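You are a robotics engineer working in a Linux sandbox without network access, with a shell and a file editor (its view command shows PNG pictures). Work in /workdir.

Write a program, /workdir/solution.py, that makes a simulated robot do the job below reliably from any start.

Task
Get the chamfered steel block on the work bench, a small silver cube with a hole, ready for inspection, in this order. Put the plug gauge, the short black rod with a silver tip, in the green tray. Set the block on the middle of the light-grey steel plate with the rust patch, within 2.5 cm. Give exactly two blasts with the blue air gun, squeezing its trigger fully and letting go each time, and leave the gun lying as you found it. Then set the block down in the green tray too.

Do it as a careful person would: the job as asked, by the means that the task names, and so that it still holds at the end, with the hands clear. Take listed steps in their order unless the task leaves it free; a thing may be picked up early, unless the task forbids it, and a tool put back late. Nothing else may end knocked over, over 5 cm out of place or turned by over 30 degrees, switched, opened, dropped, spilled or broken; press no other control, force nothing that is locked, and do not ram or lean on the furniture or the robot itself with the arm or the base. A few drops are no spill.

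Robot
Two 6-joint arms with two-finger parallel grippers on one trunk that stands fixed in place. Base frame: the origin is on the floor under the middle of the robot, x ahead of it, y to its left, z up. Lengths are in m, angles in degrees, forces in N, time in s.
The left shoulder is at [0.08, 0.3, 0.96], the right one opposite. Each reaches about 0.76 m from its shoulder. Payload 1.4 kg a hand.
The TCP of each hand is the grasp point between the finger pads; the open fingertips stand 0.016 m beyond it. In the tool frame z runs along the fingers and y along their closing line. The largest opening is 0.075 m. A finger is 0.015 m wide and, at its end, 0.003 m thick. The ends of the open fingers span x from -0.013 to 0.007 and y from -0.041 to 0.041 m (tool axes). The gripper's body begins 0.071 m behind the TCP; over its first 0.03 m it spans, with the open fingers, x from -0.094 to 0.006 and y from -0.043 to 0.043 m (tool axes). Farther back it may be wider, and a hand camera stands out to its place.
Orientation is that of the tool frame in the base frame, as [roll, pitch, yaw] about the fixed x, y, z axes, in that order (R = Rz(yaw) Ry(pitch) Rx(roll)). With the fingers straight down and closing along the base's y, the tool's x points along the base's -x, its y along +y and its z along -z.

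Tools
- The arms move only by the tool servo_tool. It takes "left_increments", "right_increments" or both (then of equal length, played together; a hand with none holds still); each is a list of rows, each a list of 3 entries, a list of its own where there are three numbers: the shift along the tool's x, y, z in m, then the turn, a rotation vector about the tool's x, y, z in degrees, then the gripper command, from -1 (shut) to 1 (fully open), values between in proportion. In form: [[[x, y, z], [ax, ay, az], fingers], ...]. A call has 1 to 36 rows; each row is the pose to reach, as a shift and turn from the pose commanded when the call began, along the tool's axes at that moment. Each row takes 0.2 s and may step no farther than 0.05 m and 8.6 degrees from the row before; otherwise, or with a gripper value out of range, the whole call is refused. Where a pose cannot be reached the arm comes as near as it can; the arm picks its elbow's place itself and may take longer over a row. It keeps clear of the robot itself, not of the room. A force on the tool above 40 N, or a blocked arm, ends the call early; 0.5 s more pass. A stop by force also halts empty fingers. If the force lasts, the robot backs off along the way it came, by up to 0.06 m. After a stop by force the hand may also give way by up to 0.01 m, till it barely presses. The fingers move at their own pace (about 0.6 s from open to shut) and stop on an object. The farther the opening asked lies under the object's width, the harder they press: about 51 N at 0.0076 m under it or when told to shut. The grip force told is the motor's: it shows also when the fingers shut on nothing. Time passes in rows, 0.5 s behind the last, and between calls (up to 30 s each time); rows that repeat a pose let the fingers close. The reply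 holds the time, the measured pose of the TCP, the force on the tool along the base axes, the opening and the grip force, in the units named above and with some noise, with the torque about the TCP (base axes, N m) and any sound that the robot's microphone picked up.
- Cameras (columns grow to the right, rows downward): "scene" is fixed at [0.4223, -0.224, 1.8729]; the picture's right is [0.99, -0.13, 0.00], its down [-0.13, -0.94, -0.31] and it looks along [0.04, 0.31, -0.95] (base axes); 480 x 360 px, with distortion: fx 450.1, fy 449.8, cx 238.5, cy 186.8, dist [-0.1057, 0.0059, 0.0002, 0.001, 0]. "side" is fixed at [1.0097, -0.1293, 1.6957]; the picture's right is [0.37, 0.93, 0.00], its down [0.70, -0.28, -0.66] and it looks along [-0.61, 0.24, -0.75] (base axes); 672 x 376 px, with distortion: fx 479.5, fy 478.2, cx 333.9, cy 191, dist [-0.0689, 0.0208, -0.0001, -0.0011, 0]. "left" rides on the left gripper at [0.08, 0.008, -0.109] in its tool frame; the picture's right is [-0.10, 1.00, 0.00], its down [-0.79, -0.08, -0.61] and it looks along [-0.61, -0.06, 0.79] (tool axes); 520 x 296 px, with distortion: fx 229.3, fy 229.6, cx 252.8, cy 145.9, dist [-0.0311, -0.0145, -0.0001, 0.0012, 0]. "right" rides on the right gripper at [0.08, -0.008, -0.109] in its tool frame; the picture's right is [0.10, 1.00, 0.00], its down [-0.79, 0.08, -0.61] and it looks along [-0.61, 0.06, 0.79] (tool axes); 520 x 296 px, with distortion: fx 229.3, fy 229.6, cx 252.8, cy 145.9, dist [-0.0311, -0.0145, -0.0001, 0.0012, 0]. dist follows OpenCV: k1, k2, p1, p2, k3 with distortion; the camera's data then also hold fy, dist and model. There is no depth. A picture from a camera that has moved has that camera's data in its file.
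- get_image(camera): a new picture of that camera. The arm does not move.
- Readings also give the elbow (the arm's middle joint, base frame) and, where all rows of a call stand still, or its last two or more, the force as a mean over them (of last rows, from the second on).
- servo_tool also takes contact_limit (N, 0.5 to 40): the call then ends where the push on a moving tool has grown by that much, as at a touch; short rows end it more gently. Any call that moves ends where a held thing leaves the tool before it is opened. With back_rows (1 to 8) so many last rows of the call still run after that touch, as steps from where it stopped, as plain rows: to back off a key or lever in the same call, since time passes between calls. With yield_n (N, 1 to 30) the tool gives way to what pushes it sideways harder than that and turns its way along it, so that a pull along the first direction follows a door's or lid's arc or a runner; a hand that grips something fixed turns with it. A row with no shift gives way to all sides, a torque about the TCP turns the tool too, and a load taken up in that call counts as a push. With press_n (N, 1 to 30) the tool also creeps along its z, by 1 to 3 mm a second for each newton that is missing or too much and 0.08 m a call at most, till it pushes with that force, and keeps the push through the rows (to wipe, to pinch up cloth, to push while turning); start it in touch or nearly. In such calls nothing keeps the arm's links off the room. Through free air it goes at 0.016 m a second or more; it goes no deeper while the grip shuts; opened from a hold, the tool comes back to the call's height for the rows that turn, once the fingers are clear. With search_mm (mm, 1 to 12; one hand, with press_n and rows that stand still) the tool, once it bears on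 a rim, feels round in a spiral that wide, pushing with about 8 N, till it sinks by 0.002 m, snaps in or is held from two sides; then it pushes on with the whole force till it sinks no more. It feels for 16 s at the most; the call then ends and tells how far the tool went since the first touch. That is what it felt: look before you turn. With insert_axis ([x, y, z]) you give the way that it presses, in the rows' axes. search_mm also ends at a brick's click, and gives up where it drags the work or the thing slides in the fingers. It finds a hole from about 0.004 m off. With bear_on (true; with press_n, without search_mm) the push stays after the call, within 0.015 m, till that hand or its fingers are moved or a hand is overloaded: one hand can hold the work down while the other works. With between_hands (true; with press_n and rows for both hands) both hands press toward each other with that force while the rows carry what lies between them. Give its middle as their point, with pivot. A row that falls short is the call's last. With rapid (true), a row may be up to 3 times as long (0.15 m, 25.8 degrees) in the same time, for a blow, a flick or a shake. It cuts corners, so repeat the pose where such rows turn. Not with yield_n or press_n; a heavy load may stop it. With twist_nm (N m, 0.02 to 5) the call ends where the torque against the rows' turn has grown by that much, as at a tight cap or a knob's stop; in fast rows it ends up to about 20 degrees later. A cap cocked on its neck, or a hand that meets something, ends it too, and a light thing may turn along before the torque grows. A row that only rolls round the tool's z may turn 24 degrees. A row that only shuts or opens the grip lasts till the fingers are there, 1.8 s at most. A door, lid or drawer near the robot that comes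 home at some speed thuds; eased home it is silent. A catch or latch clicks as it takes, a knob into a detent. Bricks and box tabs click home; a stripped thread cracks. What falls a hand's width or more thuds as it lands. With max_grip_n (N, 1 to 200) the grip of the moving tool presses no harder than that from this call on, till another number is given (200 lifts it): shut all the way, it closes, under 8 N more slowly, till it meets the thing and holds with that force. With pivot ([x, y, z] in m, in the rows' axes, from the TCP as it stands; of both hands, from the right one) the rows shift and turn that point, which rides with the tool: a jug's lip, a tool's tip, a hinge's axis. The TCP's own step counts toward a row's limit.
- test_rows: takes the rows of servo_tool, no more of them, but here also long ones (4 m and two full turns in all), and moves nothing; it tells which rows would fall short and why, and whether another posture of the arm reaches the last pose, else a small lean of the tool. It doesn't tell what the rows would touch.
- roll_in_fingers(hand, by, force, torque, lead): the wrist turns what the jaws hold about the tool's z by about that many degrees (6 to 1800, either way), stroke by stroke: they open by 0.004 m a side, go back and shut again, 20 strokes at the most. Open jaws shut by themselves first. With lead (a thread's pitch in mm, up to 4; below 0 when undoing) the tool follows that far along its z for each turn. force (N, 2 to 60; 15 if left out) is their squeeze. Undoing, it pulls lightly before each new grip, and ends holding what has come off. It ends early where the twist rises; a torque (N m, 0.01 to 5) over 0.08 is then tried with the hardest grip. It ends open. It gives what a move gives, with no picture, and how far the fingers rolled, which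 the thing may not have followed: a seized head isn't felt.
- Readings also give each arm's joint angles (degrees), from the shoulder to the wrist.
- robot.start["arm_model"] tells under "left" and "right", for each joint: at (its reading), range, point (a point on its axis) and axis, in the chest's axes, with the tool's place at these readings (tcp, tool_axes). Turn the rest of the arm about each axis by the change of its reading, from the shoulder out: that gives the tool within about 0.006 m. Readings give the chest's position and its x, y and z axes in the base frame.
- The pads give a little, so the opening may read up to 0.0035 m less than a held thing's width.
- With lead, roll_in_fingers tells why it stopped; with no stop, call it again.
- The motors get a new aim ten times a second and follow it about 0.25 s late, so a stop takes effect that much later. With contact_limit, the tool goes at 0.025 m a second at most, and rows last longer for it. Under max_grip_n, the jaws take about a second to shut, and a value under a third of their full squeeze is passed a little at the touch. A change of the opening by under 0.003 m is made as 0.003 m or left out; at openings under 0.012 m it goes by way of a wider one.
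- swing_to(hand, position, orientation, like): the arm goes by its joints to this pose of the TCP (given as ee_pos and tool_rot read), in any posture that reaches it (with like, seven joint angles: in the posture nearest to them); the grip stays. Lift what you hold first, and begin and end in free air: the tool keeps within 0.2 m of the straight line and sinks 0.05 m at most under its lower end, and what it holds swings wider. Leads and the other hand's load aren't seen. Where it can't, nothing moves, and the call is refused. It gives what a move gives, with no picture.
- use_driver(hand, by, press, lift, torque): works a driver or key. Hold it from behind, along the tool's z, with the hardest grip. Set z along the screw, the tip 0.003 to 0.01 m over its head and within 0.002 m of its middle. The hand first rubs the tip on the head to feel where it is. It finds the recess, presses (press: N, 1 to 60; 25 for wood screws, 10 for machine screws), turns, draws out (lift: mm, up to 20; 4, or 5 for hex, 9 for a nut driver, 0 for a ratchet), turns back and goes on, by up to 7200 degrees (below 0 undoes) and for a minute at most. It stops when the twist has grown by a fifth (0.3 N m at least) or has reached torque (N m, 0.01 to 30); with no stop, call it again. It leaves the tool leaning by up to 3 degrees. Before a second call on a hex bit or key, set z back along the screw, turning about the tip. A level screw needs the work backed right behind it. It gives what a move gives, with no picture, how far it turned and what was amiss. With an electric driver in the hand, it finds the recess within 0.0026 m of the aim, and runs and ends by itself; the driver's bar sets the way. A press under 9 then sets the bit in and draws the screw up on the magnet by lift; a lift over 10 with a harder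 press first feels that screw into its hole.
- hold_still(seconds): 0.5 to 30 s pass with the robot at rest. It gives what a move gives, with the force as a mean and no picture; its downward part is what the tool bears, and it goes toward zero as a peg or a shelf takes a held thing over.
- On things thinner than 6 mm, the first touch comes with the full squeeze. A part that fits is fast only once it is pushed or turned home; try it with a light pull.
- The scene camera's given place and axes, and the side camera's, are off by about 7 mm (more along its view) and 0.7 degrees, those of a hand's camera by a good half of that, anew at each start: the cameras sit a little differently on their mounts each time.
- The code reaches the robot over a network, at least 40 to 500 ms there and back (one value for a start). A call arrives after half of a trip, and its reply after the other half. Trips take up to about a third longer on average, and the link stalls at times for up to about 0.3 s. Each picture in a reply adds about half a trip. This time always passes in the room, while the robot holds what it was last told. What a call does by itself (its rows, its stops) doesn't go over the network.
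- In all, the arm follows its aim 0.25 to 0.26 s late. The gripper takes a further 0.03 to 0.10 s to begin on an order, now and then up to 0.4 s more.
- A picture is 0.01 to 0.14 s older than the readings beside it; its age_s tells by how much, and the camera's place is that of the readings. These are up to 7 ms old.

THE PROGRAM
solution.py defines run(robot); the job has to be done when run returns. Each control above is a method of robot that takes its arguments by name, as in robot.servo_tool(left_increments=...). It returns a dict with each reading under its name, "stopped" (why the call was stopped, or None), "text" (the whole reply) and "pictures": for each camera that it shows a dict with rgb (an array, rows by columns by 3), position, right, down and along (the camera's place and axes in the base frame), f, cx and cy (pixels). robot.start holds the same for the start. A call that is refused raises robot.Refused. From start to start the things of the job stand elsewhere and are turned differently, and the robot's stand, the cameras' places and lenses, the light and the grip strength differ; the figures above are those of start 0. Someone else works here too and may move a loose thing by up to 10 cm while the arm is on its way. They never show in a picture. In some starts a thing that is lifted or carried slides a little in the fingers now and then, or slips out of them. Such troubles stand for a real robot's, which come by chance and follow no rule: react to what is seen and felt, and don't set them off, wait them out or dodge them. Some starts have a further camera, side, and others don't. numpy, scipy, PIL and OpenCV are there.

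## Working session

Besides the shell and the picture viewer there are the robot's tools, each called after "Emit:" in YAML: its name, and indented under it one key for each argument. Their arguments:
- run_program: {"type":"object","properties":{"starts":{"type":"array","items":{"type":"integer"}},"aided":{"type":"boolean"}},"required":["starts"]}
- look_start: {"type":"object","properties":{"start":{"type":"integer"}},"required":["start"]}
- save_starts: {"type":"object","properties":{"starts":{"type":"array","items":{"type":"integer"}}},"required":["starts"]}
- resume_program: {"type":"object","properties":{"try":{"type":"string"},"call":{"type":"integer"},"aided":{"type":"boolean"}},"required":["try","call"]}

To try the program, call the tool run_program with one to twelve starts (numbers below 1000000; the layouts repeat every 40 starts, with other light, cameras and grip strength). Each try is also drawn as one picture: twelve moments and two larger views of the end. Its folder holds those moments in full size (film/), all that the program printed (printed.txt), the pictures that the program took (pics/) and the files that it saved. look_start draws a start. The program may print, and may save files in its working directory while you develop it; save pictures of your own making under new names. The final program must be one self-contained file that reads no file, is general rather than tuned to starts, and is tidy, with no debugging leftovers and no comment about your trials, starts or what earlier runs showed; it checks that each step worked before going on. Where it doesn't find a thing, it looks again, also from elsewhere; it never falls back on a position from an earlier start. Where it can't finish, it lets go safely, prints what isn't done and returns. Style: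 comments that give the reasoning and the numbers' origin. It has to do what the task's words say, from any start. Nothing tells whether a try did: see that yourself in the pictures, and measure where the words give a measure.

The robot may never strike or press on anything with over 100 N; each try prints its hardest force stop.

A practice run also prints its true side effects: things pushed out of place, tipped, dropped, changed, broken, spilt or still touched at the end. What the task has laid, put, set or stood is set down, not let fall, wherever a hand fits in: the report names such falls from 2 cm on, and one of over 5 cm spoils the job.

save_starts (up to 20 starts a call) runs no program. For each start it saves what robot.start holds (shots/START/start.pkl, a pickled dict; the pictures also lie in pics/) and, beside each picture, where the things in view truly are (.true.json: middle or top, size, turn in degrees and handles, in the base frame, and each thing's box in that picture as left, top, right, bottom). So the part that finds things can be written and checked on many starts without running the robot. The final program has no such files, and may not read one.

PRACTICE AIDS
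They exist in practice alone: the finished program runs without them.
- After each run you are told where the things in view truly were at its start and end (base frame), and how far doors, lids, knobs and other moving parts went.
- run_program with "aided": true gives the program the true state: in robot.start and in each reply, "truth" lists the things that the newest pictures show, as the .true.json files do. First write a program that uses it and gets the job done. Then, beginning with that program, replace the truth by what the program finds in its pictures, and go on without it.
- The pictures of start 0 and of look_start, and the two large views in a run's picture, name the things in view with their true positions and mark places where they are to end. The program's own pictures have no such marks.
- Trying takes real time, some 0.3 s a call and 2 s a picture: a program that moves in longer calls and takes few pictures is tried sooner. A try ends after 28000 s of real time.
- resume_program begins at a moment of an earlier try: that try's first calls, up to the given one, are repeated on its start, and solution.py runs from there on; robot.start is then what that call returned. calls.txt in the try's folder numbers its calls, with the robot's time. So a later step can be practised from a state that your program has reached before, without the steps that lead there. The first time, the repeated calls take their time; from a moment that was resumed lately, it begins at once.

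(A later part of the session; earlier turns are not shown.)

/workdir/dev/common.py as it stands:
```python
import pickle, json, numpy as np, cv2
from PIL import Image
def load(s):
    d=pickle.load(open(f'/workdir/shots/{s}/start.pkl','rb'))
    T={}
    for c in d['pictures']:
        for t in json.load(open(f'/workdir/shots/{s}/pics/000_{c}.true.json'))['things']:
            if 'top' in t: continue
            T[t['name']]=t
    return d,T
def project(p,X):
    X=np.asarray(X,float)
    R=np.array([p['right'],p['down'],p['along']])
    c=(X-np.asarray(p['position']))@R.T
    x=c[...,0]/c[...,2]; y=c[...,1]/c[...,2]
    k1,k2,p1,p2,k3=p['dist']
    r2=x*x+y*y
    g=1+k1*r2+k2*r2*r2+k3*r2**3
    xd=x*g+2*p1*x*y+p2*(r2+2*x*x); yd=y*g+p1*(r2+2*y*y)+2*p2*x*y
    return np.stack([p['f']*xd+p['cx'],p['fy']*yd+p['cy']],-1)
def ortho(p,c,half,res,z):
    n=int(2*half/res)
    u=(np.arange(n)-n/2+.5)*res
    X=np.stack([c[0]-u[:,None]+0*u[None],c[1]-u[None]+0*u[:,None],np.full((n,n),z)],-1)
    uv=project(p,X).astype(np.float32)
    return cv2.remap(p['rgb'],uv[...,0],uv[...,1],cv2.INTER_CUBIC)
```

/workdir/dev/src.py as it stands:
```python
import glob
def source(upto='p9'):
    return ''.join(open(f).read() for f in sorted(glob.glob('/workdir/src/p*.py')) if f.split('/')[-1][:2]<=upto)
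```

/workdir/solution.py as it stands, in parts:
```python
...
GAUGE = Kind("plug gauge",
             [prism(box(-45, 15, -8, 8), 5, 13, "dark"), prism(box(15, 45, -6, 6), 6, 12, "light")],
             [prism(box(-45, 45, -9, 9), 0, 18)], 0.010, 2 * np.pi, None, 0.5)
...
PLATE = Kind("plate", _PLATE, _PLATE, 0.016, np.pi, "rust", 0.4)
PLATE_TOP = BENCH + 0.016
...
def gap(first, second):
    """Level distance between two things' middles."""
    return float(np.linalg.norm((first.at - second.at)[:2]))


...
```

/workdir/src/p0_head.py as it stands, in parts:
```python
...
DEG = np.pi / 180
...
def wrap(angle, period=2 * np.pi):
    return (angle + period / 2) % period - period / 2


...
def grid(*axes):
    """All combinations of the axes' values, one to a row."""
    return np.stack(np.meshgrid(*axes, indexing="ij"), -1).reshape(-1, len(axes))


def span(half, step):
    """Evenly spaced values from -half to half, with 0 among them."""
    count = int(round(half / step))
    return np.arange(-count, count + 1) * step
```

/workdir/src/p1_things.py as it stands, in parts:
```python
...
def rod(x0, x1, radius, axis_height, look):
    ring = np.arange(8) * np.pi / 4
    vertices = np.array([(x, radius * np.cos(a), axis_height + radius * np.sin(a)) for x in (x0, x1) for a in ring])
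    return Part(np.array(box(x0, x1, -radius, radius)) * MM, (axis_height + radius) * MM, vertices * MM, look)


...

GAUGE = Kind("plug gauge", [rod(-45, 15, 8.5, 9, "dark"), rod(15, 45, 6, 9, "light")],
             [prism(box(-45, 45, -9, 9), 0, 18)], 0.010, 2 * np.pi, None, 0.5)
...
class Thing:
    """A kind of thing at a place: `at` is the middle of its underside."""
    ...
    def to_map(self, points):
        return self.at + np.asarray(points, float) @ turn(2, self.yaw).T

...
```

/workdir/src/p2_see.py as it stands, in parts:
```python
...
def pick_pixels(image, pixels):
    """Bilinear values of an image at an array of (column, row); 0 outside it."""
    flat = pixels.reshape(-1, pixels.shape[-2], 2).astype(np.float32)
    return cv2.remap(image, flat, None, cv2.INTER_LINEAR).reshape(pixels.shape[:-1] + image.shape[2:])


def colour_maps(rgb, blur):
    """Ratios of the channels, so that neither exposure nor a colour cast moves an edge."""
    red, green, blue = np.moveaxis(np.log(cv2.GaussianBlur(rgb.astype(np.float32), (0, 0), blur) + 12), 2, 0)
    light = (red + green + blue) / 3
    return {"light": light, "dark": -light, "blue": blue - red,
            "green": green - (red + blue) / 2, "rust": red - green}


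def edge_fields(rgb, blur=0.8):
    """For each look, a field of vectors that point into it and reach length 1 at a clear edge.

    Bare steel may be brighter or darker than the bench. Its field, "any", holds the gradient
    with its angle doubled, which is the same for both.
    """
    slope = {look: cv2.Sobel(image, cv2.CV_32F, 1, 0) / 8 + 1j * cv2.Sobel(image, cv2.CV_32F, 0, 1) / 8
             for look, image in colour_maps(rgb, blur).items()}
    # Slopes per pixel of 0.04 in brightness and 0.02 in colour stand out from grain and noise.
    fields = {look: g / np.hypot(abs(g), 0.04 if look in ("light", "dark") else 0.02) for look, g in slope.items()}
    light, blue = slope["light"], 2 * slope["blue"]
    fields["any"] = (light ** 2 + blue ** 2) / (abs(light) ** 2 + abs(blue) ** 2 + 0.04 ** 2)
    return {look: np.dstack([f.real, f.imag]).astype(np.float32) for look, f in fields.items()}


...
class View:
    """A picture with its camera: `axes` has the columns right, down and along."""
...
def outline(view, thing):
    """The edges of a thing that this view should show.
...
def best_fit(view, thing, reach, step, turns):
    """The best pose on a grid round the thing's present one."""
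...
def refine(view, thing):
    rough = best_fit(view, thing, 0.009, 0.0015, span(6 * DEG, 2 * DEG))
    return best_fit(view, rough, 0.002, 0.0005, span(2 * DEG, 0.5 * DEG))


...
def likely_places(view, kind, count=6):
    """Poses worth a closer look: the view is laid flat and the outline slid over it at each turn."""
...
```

```bash
cd /workdir; cat dev/exp_lib.py dev/exp4.py; cat dev/mont.py; cat dev/tab.py; cat shots/4/pics/000_scene.true.json | head -80
```

```text
import pickle
np.set_printoptions(suppress=True,linewidth=200)
def P(h,tag=''):
    p=h.pose
    print(tag,'t',h.reply['t'],'at',(p.at*1000).round(1),'tilt %.1f'%(np.arccos(-p.axes[2,2])/DEG),'lead',((h.aim.at-h.read.at)*1000).round(1),(rotation_vector(h.aim.axes@h.read.axes.T)/DEG).round(1),'F',h.reply[h.side+'_wrist_force'],'op',h.opening,h.reply['stopped'],'OUT' if 'out of reach' in h.reply['text'] else '')
def polar(h,heading,radius,z,tilt,roll=0):
    return Pose(np.array([*(h.linkage.base[:2]+radius*np.array([np.cos(heading),np.sin(heading)])),z]),tool_axes(heading,tilt*DEG,roll*DEG))
def setup(robot):
    H={s:Hand(robot,s) for s in('left','right')}
    for s,h in H.items():
        h.move(h.pose.shifted(UP*.1),polar(h,(20 if s=='left' else -20)*DEG,.29,1.05,15))
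    scene=View(robot.get_image(camera='scene')['pictures']['scene'])
    T={k:max([refine(scene,c) for c in likely_places(scene,k)],key=lambda t:t.score) for k in (BLOCK,PLATE,TRAY,GUN)}
    return H,scene,T
def bearing(h,at): d=at-h.linkage.base; return np.arctan2(d[1],d[0]),np.hypot(*d[:2])
def look(h,scene,T):
    b=h.pose; h.count=0; v,ok=h.look(scene,list(T.values())); print('look',ok,h.count,((h.pose.at-b.at)*1000).round(1),h.mount_shift*1000); P(h); return v
def touch(h,n,d=-.003*UP):
    for k in range(n):
        st=h.drive([h.aim.shifted(d)]*2); P(h,' s')
        if st or abs((h.aim.at-h.read.at)[2])>.022: break
def run(robot):
    H,scene,T=setup(robot); h=H['right']
    az,r=bearing(h,T[BLOCK].at)
    h.move(polar(h,az,.5,1.04,35)); look(h,scene,T)
    h.move(polar(h,az,.6,1.02,50,-30)); look(h,scene,T)
    tilt,roll=79,-70
    axes=tool_axes(az,tilt*DEG,roll*DEG)
    tip=np.array([.007,.0395,.015])
    u=np.array([np.cos(az),np.sin(az),0])
    def tp(tag): print(tag,(h.pose.to_map([tip])[0]*1000).round(1),end=''); P(h)
    for n,lead in enumerate((.045,.07)):
        g=Pose(T[BLOCK].at+[0,0,.036]-axes@tip,axes)
        j,spare=h.linkage.inverse(g,12*DEG); print(j/DEG,spare)
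        g=g.shifted(u*min(spare,.01))
        if n==0: h.move(g.shifted(UP*.04-u*.05)); look(h,scene,T)
        h.move(g.shifted(UP*.012),speed=.05); h.settle(g.shifted(UP*.012))
        for k in range(12):
            h.move(g.shifted(-.014*UP),speed=.05); tp('s')
            if (h.aim.at-h.read.at)[2]<-lead: break
        robot.get_image(camera='right')
        for k in range(2):
            a0=h.aim; h.drive([a0.shifted(-u*.012*j/4) for j in range(1,5)]); tp('drag')
            robot.get_image(camera='right')
        h.drive([h.aim.towards(h.read,j/6) for j in range(1,7)]); tp('unload')
        h.move(h.pose.shifted(UP*.03-u*.04)); P(h)
        sc=View(robot.get_image(camera='scene')['pictures']['scene']); b=refine(sc,best_fit(sc,T[BLOCK],.04,.002,span(45*DEG,5*DEG))); print('block',b.at-T[BLOCK].at,(b.yaw-T[BLOCK].yaw)/DEG,b.score); T[BLOCK]=b
    h.move(h.pose.shifted(UP*.06)); P(h)
import sys,glob,cv2,numpy as np
d=sys.argv[1]; pat=sys.argv[2] if len(sys.argv)>2 else '*'; cols=int(sys.argv[3]) if len(sys.argv)>3 else 3
F=[f for f in sorted(glob.glob(f'/workdir/runs/{d}/pics/{pat}.png')) if '/000_' not in f]
if len(sys.argv)>5: F=F[int(sys.argv[4]):int(sys.argv[5])]
I=[]
for f in F:
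    im=cv2.imread(f)
    if 'left' in f or 'right' in f: im=im[::-1,::-1]
    im=cv2.resize(im,(520,296)).copy(); cv2.putText(im,f.split('/')[-1][:-4],(5,18),0,.6,(0,255,255),2); I.append(im)
while len(I)%cols: I.append(I[0]*0)
cv2.imwrite('/workdir/dev/o.png',np.vstack([np.hstack(I[i:i+cols]) for i in range(0,len(I),cols)]))
import pickle, json, numpy as np
for s in range(40):
    d=pickle.load(open(f'shots/{s}/start.pkl','rb'))
    T={}
    for c in d['pictures']:
        for t in json.load(open(f'shots/{s}/pics/000_{c}.true.json'))['things']:
            if 'top' in t: continue
            T[t['name']]=t
    def f(n):
        t=T.get(n)
        return 'None' if t is None else f"{t['centre'][0]:.3f},{t['centre'][1]:.3f},{t.get('yaw'):.0f}"
    print(s,len(d['pictures']),'gauge',f('plug gauge'),'plate',f('steel plate'),'blk',f('chamfered steel block'),'gun',f('air blow gun'),'tray',f('green tray'),T['steel plate']['centre'][2], d['left_ee_pos'][0],d['right_ee_pos'][0])
{"time_s": 0.0, "things": [{"name": "plug gauge", "centre": [0.608, 0.099, 0.925], "size": [0.09, 0.016, 0.018], "yaw": 135.0, "tilt": 0, "foot_top_z": [0.916, 0.934], "box": [209, 227, 223, 264]}, {"name": "green tray", "centre": [0.793, 0.163, 0.914], "size": [0.26, 0.2, 0.028], "yaw": 134.0, "tilt": 0, "foot_top_z": [0.9, 0.928], "box": [92, 171, 188, 290]}, {"name": "chamfered steel block", "centre": [0.654, -0.132, 0.918], "size": [0.042, 0.042, 0.036], "yaw": 149.0, "tilt": 0, "foot_top_z": [0.9, 0.936], "box": [239, 149, 262, 174]}, {"name": "steel plate", "centre": [0.608, 0.099, 0.908], "size": [0.1, 0.14, 0.016], "yaw": -135.0, "tilt": 0, "foot_top_z": [0.9, 0.916], "box": [190, 214, 243, 280]}, {"name": "blue air gun trigger", "centre": [0.499, -0.046, 0.91], "handles": [[0.516, -0.049, 0.91]],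 "moves": "turns", "axis": [0.0, 0.0, -1.0], "pivot": [0.463, -0.034, 0.91], "now": -0.0, "shut_open": [0.0, 14.0], "box": [276, 208, 297, 233]}, {"name": "green tray", "top": [0.793, 0.163, 0.902], "size": [0.24, 0.18], "yaw": 133.0}, {"name": "air blow gun", "centre": [0.465, -0.033, 0.911], "size": [0.256, 0.057, 0.022], "yaw": -49.0, "tilt": 0, "foot_top_z": [0.9, 0.922], "box": [275, 184, 313, 283]}]}
```

View /workdir/start0/pics/000_scene.png

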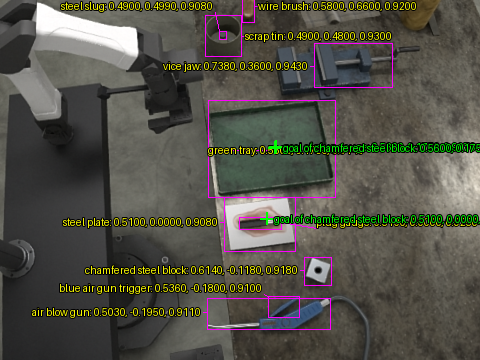

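View /workdir/dev/sheet0.png

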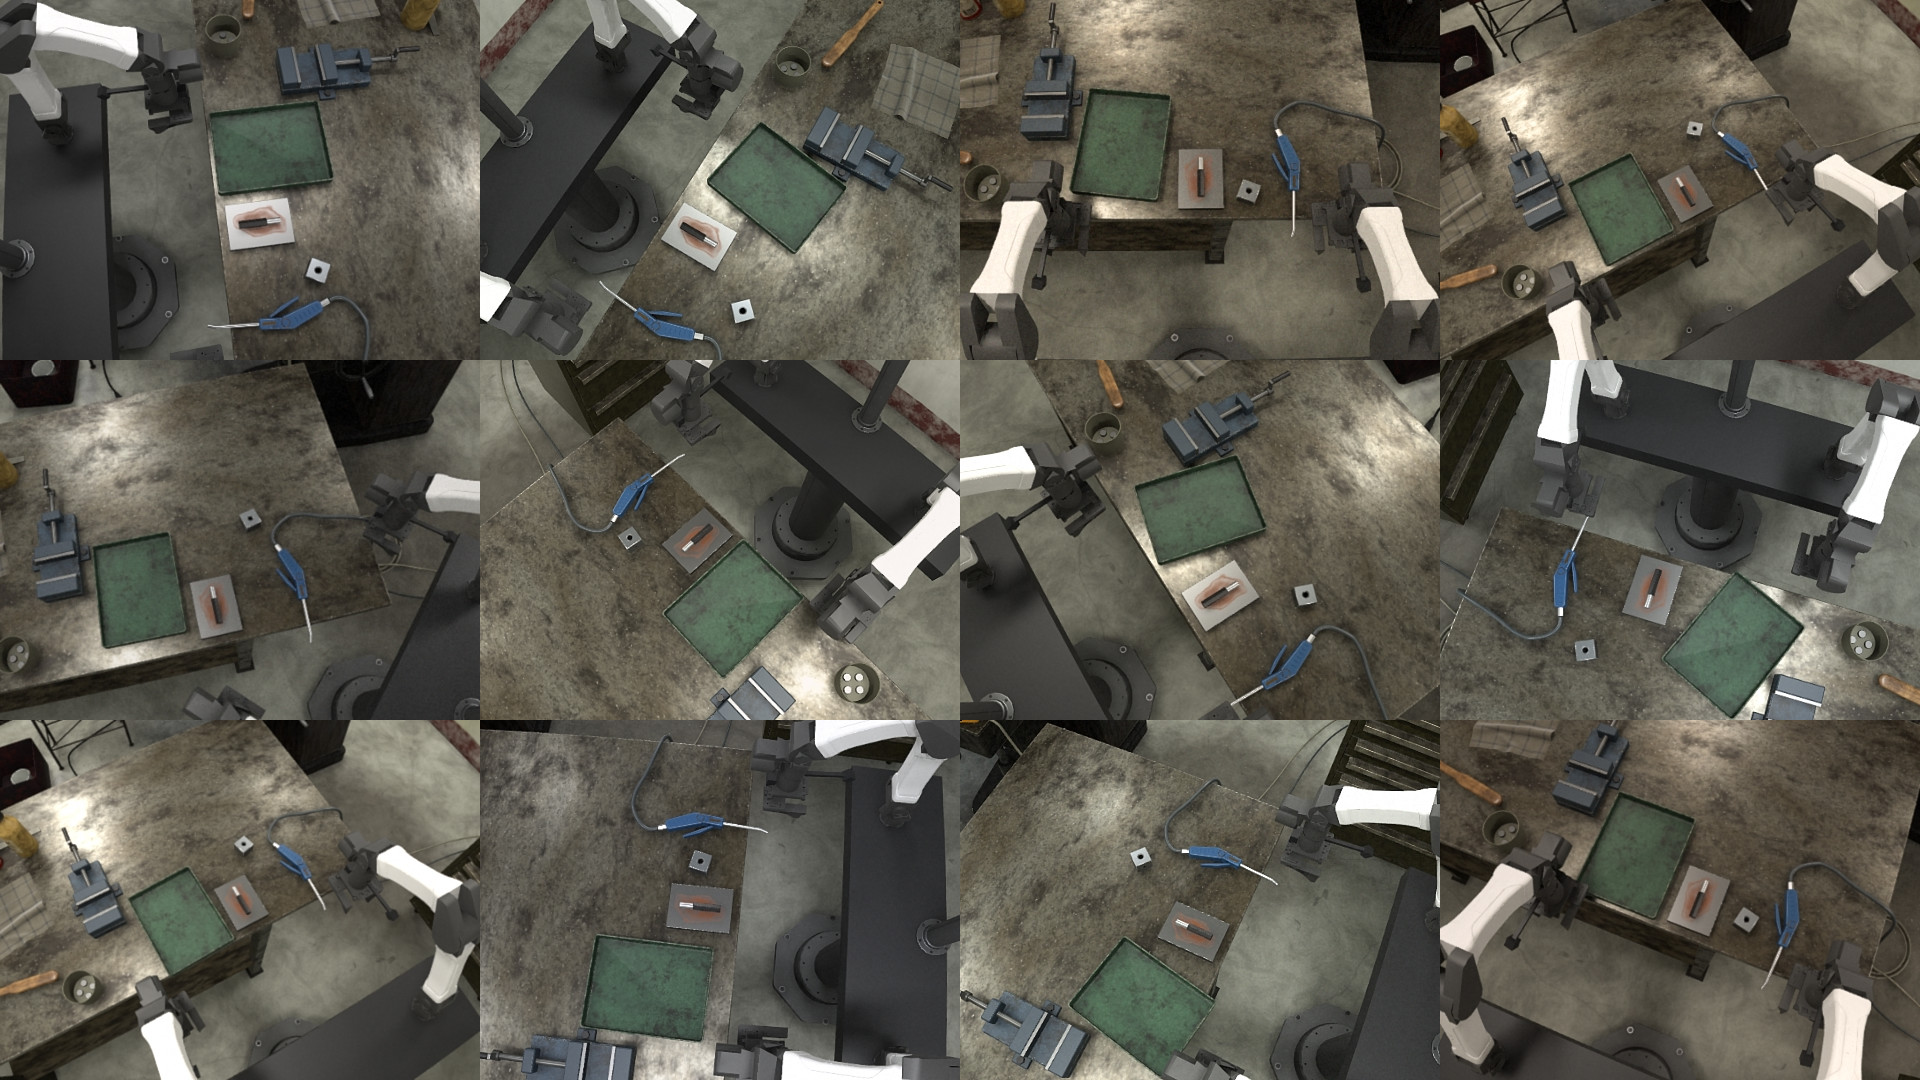

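```bash
cd /workdir/dev; cat > t_gauge.py <<'E'
import sys,time
from src import source
exec(source('p2'))
from common import load
for s in range(int(sys.argv[1]),int(sys.argv[2])):
    d,T=load(s); v=View(d['pictures']['scene']); t0=time.time()
    plate=refine(v,likely_places(v,PLATE)[0])
    off=plate.at[:2]-T['steel plate']['centre'][:2]
    C=likely_places(v,GAUGE,12)
    for c in C:
        if gap(c,plate)<.06: c.at[2]=PLATE_TOP
    F=sorted([refine(v,c) for c in C],key=lambda f:-f.score)
    def con(f):
        h=pick_pixels(v.grey,v.project(f.to_map(grid(np.linspace(-.04,.01,8),[-.004,0,.004],[.012]))[None])).mean()
        t=pick_pixels(v.grey,v.project(f.to_map(grid(np.linspace(.02,.04,5),[-.002,.002],[.012]))[None])).mean()
        return h-np.median(v.grey),t-h
    g=T['plug gauge']
    right=[f for f in F if np.linalg.norm(f.at[:2]-off-g['centre'][:2])<.012]
    wrong=[f for f in F if np.linalg.norm(f.at[:2]-off-g['centre'][:2])>.03]
    o=f'{s:2d}'
    for f in right[:1]: o+=f' R {f.score:.2f} {((f.at[:2]-off-g["centre"][:2])*1000).round()} {wrap(f.yaw-(g["yaw"]+180)*DEG)/DEG:4.0f} {con(f)[0]:.2f} {con(f)[1]:.2f}'
    for f in wrong[:3]: o+=f' | {f.score:.2f} {con(f)[0]:.2f} {con(f)[1]:.2f}'
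    print(o,round(time.time()-t0,1),flush=True)
E
(OMP_NUM_THREADS=1 python3 t_gauge.py 0 20 > a.txt & OMP_NUM_THREADS=1 python3 t_gauge.py 20 40 > b.txt; wait); cat a.txt b.txt
```

```text
 0 R 0.84 [ 0. -2.]   -1 -0.33 1.21 | 0.69 -0.73 1.02 | 0.66 -0.46 0.56 | 0.66 -0.55 0.47 3.4
 1 R 0.86 [-1. -1.]   -2 -0.50 1.32 | 0.69 -0.60 0.70 | 0.64 -0.70 0.48 | 0.63 -0.59 0.88 3.7
 2 R 0.86 [ 1. -2.]    2 -0.23 0.99 | 0.69 -0.84 0.67 | 0.68 -0.79 0.93 | 0.68 -0.40 0.26 3.7
 3 R 0.87 [-2.  0.]   -2 -0.32 1.08 | 0.67 -0.53 0.72 | 0.64 -0.56 0.32 | 0.63 -0.38 0.21 3.6
 4 R 0.89 [-1. -0.]    0 -0.30 1.14 | 0.65 -0.51 0.40 | 0.64 -0.91 0.20 | 0.61 -0.89 0.31 3.7
 5 R 0.91 [0. 1.]    0 -0.37 1.15 | 0.61 -0.33 0.47 | 0.60 -0.02 0.62 | 0.58 -0.12 0.57 4.2
 6 R 0.85 [ 1. -2.]    1 -0.23 1.08 | 0.65 -0.55 0.61 | 0.64 -0.26 0.48 | 0.64 -0.79 0.85 3.5
 7 R 0.92 [-0.  0.]   -1 -0.32 1.22 | 0.68 -0.31 1.22 | 0.63 0.08 0.66 | 0.62 -0.08 0.97 3.2
 8 R 0.88 [-1. -0.]   -2 -0.34 1.05 | 0.69 -0.61 0.73 | 0.69 -0.49 0.71 | 0.66 -0.36 0.40 3.8
 9 R 0.77 [ 0. -1.]    0 -0.09 0.96 | 0.62 -0.22 0.62 | 0.61 -0.38 0.39 | 0.55 -0.47 0.71 3.5
10 R 0.87 [-0. -0.]   -1 -0.17 1.03 | 0.70 -0.51 0.60 | 0.61 -0.25 0.52 | 0.59 -0.26 0.33 3.5
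11 R 0.86 [-1. -2.]    1 -0.19 1.01 | 0.65 -0.60 0.47 | 0.64 -0.59 0.75 | 0.63 -0.94 0.80 3.5
12 R 0.71 [1. 4.]   -9 -0.19 0.92 | 0.66 -0.50 0.61 | 0.63 -0.30 0.85 | 0.62 -0.19 0.38 3.6
13 R 0.86 [-1. -0.]   -1 -0.22 1.04 | 0.64 -0.55 0.28 | 0.62 -0.36 0.39 | 0.62 -0.74 0.42 3.6
14 R 0.85 [ 0. -2.]   -1 -0.42 1.28 | 0.66 -0.72 0.70 | 0.64 -0.51 0.52 | 0.64 -0.69 0.92 3.2
15 R 0.82 [ 0. -1.]   -1 -0.12 1.01 | 0.67 -0.92 0.49 | 0.59 -1.02 0.50 | 0.57 -0.44 0.36 3.2
16 R 0.86 [-1. -1.]    1 -0.29 1.08 | 0.64 -0.60 0.80 | 0.63 -0.56 0.36 | 0.63 -0.89 0.82 3.4
17 R 0.93 [-0.  0.]   -1 -0.43 1.29 | 0.63 0.21 0.74 | 0.62 -0.43 0.32 | 0.61 -0.38 0.66 3.4
18 R 0.77 [-1.  0.]    0 -0.46 1.28 | 0.67 -0.67 0.73 | 0.66 -0.74 0.72 | 0.66 -1.10 0.67 3.4
19 R 0.79 [1. 4.]   -6 -0.33 1.05 | 0.64 -0.48 0.89 | 0.64 -0.28 0.51 | 0.61 -0.43 0.66 3.4
20 R 0.86 [-2.  1.]    0 -0.29 1.10 | 0.67 -0.60 0.72 | 0.65 -0.96 0.61 | 0.64 -0.56 0.89 3.5
21 R 0.64 [1. 4.]   -9 -0.15 0.88 | 0.71 -0.63 0.44 | 0.71 -0.85 1.00 | 0.69 -0.65 0.70 3.7
22 R 0.78 [-2. -2.]   -2 -0.55 1.35 | 0.67 -0.65 0.96 | 0.64 -0.57 0.55 | 0.63 -0.68 0.68 3.8
23 R 0.89 [-1. -0.]   -2 -0.29 1.18 | 0.63 -0.02 0.80 | 0.60 -0.73 1.12 | 0.60 -0.79 0.79 3.7
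24 R 0.76 [0. 5.]   -7 -0.35 1.15 | 0.68 -0.44 0.35 | 0.65 -0.78 0.58 | 0.64 -0.55 0.67 3.9
25 R 0.85 [ 0. -1.]   -1 -0.28 1.14 | 0.69 -0.99 0.93 | 0.68 -0.57 0.67 | 0.68 -0.83 0.85 4.2
26 R 0.78 [-0. -2.]    1 -0.15 0.97 | 0.68 -0.84 0.95 | 0.64 -0.75 1.35 | 0.64 -0.86 1.05 3.4
27 R 0.73 [1. 5.]   -7 -0.26 1.00 | 0.68 -0.23 0.80 | 0.65 -0.72 0.84 | 0.63 -0.58 0.66 3.1
28 R 0.79 [-1. -2.]    1 -0.17 0.93 | 0.72 -0.67 0.95 | 0.65 -0.44 0.33 | 0.64 -0.75 0.82 3.7
29 R 0.85 [ 0. -2.]   -2 -0.36 1.15 | 0.69 -0.91 0.91 | 0.67 -0.69 0.90 | 0.65 -0.54 0.51 3.5
30 R 0.78 [-0. -2.]    0 -0.05 0.89 | 0.63 -0.37 0.40 | 0.59 0.04 0.71 | 0.56 -0.09 0.72 3.5
31 R 0.80 [-1. -2.]   -2 -0.53 1.29 | 0.69 -0.66 0.71 | 0.64 -0.83 1.11 | 0.64 -0.84 1.08 3.5
32 R 0.65 [2. 5.]   -9 -0.18 0.95 | 0.69 -0.75 0.77 | 0.68 -0.97 0.97 | 0.67 -0.86 0.86 3.6
33 R 0.84 [-1. -1.]   -1 -0.33 1.16 | 0.66 -0.99 0.93 | 0.65 -0.72 0.96 | 0.65 -0.51 0.61 3.5
34 R 0.67 [2. 4.]   -7 -0.28 1.01 | 0.64 -1.69 2.06 | 0.63 -0.69 0.75 | 0.62 -0.56 0.59 3.2
35 R 0.85 [-1. -1.]   -1 -0.46 1.21 | 0.71 -0.86 1.16 | 0.68 -0.59 0.92 | 0.67 -0.56 0.67 3.1
36 R 0.69 [1. 4.]   -8 -0.23 0.99 | 0.67 -0.84 0.86 | 0.65 -0.71 0.78 | 0.64 -0.34 0.31 3.4
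37 R 0.88 [ 0. -2.]   -1 -0.34 1.15 | 0.70 -0.88 0.92 | 0.68 -0.28 0.72 | 0.68 -0.82 0.88 3.4
38 R 0.89 [-0. -1.]    0 -0.41 1.19 | 0.67 -0.56 0.74 | 0.63 -0.26 0.82 | 0.62 -0.67 0.79 3.5
39 R 0.89 [-1. -2.]    1 -0.34 1.14 | 0.69 -0.87 1.11 | 0.65 -0.56 0.76 | 0.64 -0.69 0.94 3.4
```

```bash
cd /workdir/dev; python3 - <<'E'
from common import *
import numpy as np
names={}
for s in range(40):
    d,T=load(s)
    tr=T['green tray']; a=np.radians(T['steel plate']['yaw']-90+180)
    o=f"{s:2d} trayyaw {tr['yaw']:5.0f}"
    b=np.radians(tr['yaw']); R=np.array([[np.cos(b),-np.sin(b)],[np.sin(b),np.cos(b)]])
    sg=-np.sign(((np.array(T['steel plate']['centre'][:2])-tr['centre'][:2])@R)[1])
    for n,t in T.items():
        names[n]=(t.get('size'),t.get('foot_top_z'))
        if n in('vice jaw','scrap tin','machine vice','vice'):
            o+=f" {n} {(sg*(np.array(t['centre'][:2])-tr['centre'][:2])@R*1000).round()}"
    if s<12: print(o)
for n in names: print(n,names[n])
E
```

```text
 0 trayyaw  -180 scrap tin [-70. 305.] vice jaw [178. 185.]
 1 trayyaw   -10 scrap tin [-161.  264.] vice jaw [104. 189.]
 2 trayyaw   174 scrap tin [-138.  287.] vice jaw [121. 194.]
 3 trayyaw  -180 scrap tin [-70. 305.] vice jaw [178. 185.]
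 4 trayyaw   134
 5 trayyaw  -180 scrap tin [-70. 305.] vice jaw [178. 185.]
 6 trayyaw   -14 scrap tin [-157.  254.] vice jaw [113. 197.]
 7 trayyaw   -24 scrap tin [-187.  217.] vice jaw [ 88. 208.]
 8 trayyaw  -177 scrap tin [-40. 309.]
 9 trayyaw    -1 scrap tin [-116.  293.] vice jaw [134. 177.]
10 trayyaw   -11 scrap tin [-102.  261.]
11 trayyaw  -180 scrap tin [-70. 305.] vice jaw [178. 185.]
plug gauge ([0.09, 0.016, 0.018], [0.916, 0.934])
green tray ([0.26, 0.2, 0.028], [0.9, 0.928])
chamfered steel block ([0.042, 0.042, 0.036], [0.9, 0.936])
steel plate ([0.1, 0.14, 0.016], [0.9, 0.916])
blue air gun trigger (None, None)
air blow gun ([0.256, 0.057, 0.022], [0.9, 0.922])
scrap tin ([0.086, 0.084, 0.06], [0.9, 0.96])
steel slug ([0.018, 0.018, 0.008], [0.904, 0.912])
wire brush ([0.266, 0.03, 0.04], [0.9, 0.94])
vice jaw (None, None)
```

```bash
cd /workdir/dev; cat > z.py <<'E'
import sys
from src import source
exec(source('p2'))
from common import load
I=[]
for s in (12,19,21,32,34,36,17,5):
    d,T=load(s); v=View(d['pictures']['scene'])
    plate=refine(v,likely_places(v,PLATE)[0]); off=plate.at[:2]-T['steel plate']['centre'][:2]
    g=T['plug gauge']; t=Thing(GAUGE,np.array([*(off+g['centre'][:2]),PLATE_TOP]),(g['yaw']+180)*DEG)
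    f=best_fit(v,t,.006,.001,span(10*DEG,DEG)); print(s,f.score,(f.at-t.at)*1000,(f.yaw-t.yaw)/DEG, best_fit(v,t,.002,.001,[0]).score)
    c=v.project(t.at); K=7
    M=np.array([[K,0,210-K*c[0]],[0,K,210-K*c[1]]]); im=cv2.warpAffine(v.rgb,M,(420,420),flags=cv2.INTER_CUBIC)
    for th,col in((t,(0,255,0)),(f,(255,0,255))):
        for look,pts,_ in outline(v,th):
            for p in v.project(pts): cv2.circle(im,tuple(int(x) for x in M@[*p,1]),1,col,-1)
    I.append(im[...,::-1])
cv2.imwrite('o.png',np.vstack([np.hstack(I[:4]),np.hstack(I[4:])]))
E
python3 z.py
```

```text
12 0.6966061088279216 [1. 5. 0.] -9.0 0.6503114651081578
19 0.7833782391730852 [1. 4. 0.] -5.999999999999983 0.7470455908627535
21 0.7698745836203205 [ 1. -2.  0.] 0.9999999999999887 0.761211761175024
32 0.7424038227889133 [ 1. -2.  0.] 0.9999999999999887 0.7277597795564453
34 0.8209446178644689 [ 0. -3.  0.] 2.0 0.7390591119131485
36 0.796825669244504 [-1. -2.  0.] 1.9999999999999774 0.7615217383560207
17 0.9299619271540966 [0. 0. 0.] -0.9999999999999887 0.9296161957920136
5 0.9051189733686498 [0. 0. 0.] 0.0 0.9051189733686498
```

View /workdir/dev/o.png

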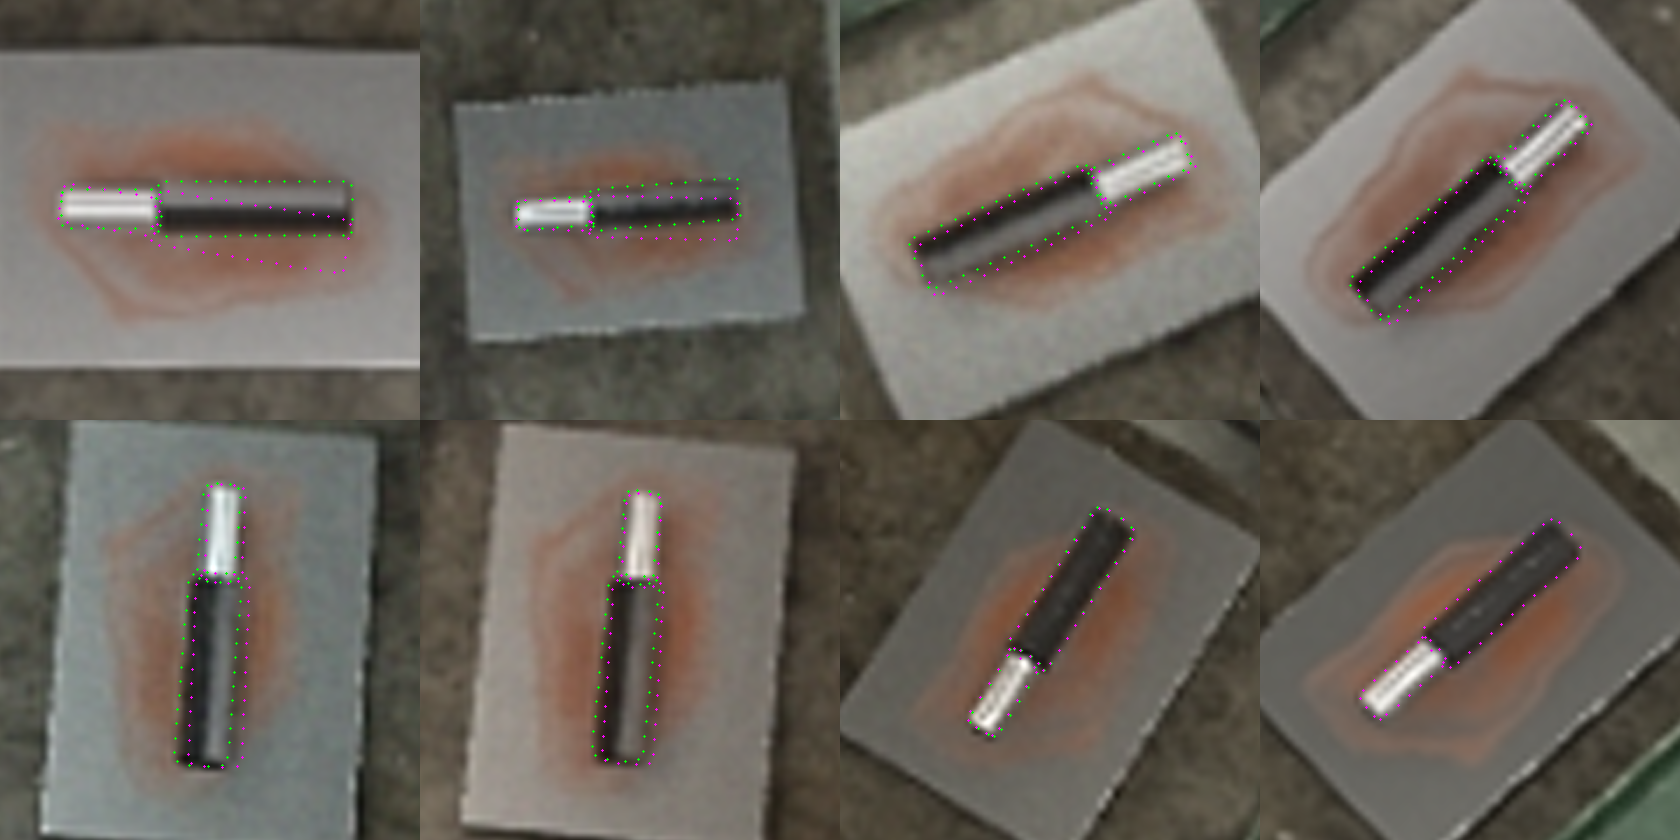

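```bash
cd /workdir; python3 - <<'E'
import re
p='src/p2_see.py'; s=open(p).read()
s=s.replace('''    return {"light": light, "dark": -light, "blue": blue - red,
            "green": green - (red + blue) / 2, "rust": red - green}''','''    # A lit facet of the black gauge can be as bright as the rust under it, but not as colourful.
    tinted = 2 * abs(red - green - np.median((red - green)[rgb.any(2)]))
    return {"light": light, "dark": -light, "white": light - tinted, "black": -light - tinted,
            "blue": blue - red, "green": green - (red + blue) / 2, "rust": red - green}''')
s=s.replace('''0.04 if look in ("light", "dark") else 0.02)''','''0.02 if look in ("blue", "green") else 0.04)''')
open(p,'w').write(s)
p='src/p1_things.py'; s=open(p).read()
s=s.replace('[rod(-45, 15, 8.5, 9, "dark"), rod(15, 45, 6, 9, "light")]','[rod(-45, 15, 8.5, 9, "black"), rod(15, 45, 6, 9, "white")]')
open(p,'w').write(s)
E
cd dev; (OMP_NUM_THREADS=1 python3 t_gauge.py 0 20 > a.txt & OMP_NUM_THREADS=1 python3 t_gauge.py 20 40 > b.txt; wait); cat a.txt b.txt | cut -c1-75
```

```text
 0 R 0.90 [ 0. -2.]   -1 -0.33 1.20 | 0.71 -0.74 1.02 | 0.68 -0.69 0.58 | 0
 1 R 0.91 [-1. -1.]    0 -0.47 1.30 | 0.69 -0.96 1.18 | 0.66 -0.44 0.43 | 0
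 2 R 0.94 [ 1. -1.]    0 -0.28 1.03 | 0.67 -0.40 0.26 | 0.66 -0.84 0.67 | 0
 3 R 0.94 [-2.  1.]   -1 -0.34 1.12 | 0.67 -0.53 0.72 | 0.67 -0.38 0.14 | 0
 4 R 0.95 [-1.  0.]    0 -0.31 1.15 | 0.68 -0.42 0.47 | 0.67 -0.94 0.23 | 0
 5 R 0.95 [0. 0.]    2 -0.37 1.14 | 0.62 -0.41 0.38 | 0.62 -0.33 0.47 | 0.6
 6 R 0.93 [ 1. -1.]    0 -0.25 1.11 | 0.69 -0.84 0.72 | 0.67 -0.93 0.88 | 0
 7 R 0.95 [1. 0.]    0 -0.32 1.19 | 0.68 -0.33 1.24 | 0.67 -0.11 0.96 | 0.6
 8 R 0.94 [-1.  0.]   -2 -0.36 1.09 | 0.70 -0.49 0.71 | 0.67 -0.35 0.11 | 0
 9 R 0.93 [0. 0.]   -1 -0.14 1.09 | 0.69 0.21 0.56 | 0.65 -0.40 0.03 | 0.62
10 R 0.95 [0. 0.]   -2 -0.18 1.06 | 0.71 -0.51 0.60 | 0.65 -0.42 0.03 | 0.6
11 R 0.95 [-1. -1.]   -1 -0.28 1.10 | 0.67 -0.70 0.86 | 0.64 -0.80 1.29 | 0
12 R 0.89 [ 1. -1.]    1 -0.02 0.81 | 0.65 -0.29 0.78 | 0.64 -0.49 0.60 | 0
13 R 0.93 [0. 1.]   -2 -0.26 1.09 | 0.64 -0.61 0.44 | 0.63 -0.36 0.39 | 0.6
14 R 0.91 [ 1. -2.]    0 -0.41 1.25 | 0.68 -0.48 0.20 | 0.65 -0.72 0.95 | 0
15 R 0.92 [1. 1.]    0 -0.19 1.07 | 0.66 -0.35 0.38 | 0.66 -0.92 0.48 | 0.6
16 R 0.94 [-0. -1.]   -1 -0.32 1.10 | 0.68 -0.45 0.35 | 0.67 -0.76 0.39 | 0
17 R 0.95 [1. 0.]    1 -0.43 1.25 | 0.63 0.21 0.74 | 0.63 -0.37 0.37 | 0.63
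18 R 0.86 [-1. -0.]    1 -0.43 1.26 | 0.73 -0.07 0.34 | 0.69 -1.13 0.67 | 0
19 R 0.90 [1. 1.]    0 -0.26 1.04 | 0.65 -0.28 0.51 | 0.65 -0.42 0.19 | 0.6
20 R 0.92 [-0.  0.]    1 -0.29 1.10 | 0.67 -0.60 0.72 | 0.65 -0.46 0.09 | 0
21 R 0.91 [ 1. -1.]    1 -0.16 0.93 | 0.72 -0.85 1.00 | 0.69 -0.66 0.48 | 0
22 R 0.88 [-1. -2.]   -1 -0.54 1.31 | 0.67 -0.63 0.90 | 0.66 -0.39 0.44 | 0
23 R 0.92 [0. 1.]   -1 -0.32 1.17 | 0.69 -0.31 0.34 | 0.66 -0.27 1.14 | 0.6
24 R 0.91 [-0.  1.]   -2 -0.33 1.17 | 0.70 -0.45 0.36 | 0.67 -0.47 0.32 | 0
25 R 0.91 [ 0. -2.]    0 -0.27 1.13 | 0.70 -0.99 0.93 | 0.68 -0.70 0.71 | 0
26 R 0.90 [0. 0.]    1 -0.27 1.05 | 0.68 -0.87 0.98 | 0.66 -0.19 0.50 | 0.6
27 R 0.87 [1. 2.]   -4 -0.30 1.08 | 0.72 -0.25 0.82 | 0.66 -0.26 1.14 | 0.6
28 R 0.93 [-1.  1.]   -1 -0.30 1.09 | 0.72 -0.67 0.95 | 0.66 -0.59 0.24 | 0
29 R 0.90 [ 0. -2.]   -1 -0.37 1.16 | 0.75 -0.91 0.91 | 0.71 -1.02 0.90 | 0
30 R 0.92 [ 0. -0.]    0 -0.11 1.01 | 0.64 0.05 0.71 | 0.63 -0.38 0.41 | 0.
31 R 0.87 [-1. -2.]   -1 -0.51 1.28 | 0.66 -0.45 0.41 | 0.66 -0.93 0.66 | 0
32 R 0.91 [ 1. -1.]    1 -0.12 0.97 | 0.69 -0.73 0.76 | 0.68 -0.96 0.97 | 0
33 R 0.89 [ 0. -1.]    1 -0.31 1.13 | 0.70 -1.00 0.93 | 0.69 -0.43 0.41 | 0
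34 R 0.93 [ 0. -2.]    2 -0.12 0.94 | 0.64 -0.84 1.08 | 0.64 -0.58 0.60 | 0
35 R 0.90 [ 0. -1.]   -1 -0.47 1.22 | 0.71 -0.86 1.14 | 0.70 -0.79 0.97 | 0
36 R 0.93 [-0. -2.]    2 -0.11 0.93 | 0.69 -0.84 0.91 | 0.69 -0.50 0.25 | 0
37 R 0.94 [ 0. -1.]   -1 -0.36 1.18 | 0.70 -0.87 0.92 | 0.70 -0.29 0.73 | 0
38 R 0.93 [ 0. -1.]    1 -0.40 1.17 | 0.66 -0.47 0.42 | 0.65 -0.56 0.74 | 0
39 R 0.95 [-1. -1.]   -1 -0.36 1.16 | 0.70 -0.87 1.12 | 0.70 -0.69 0.95 | 0
```

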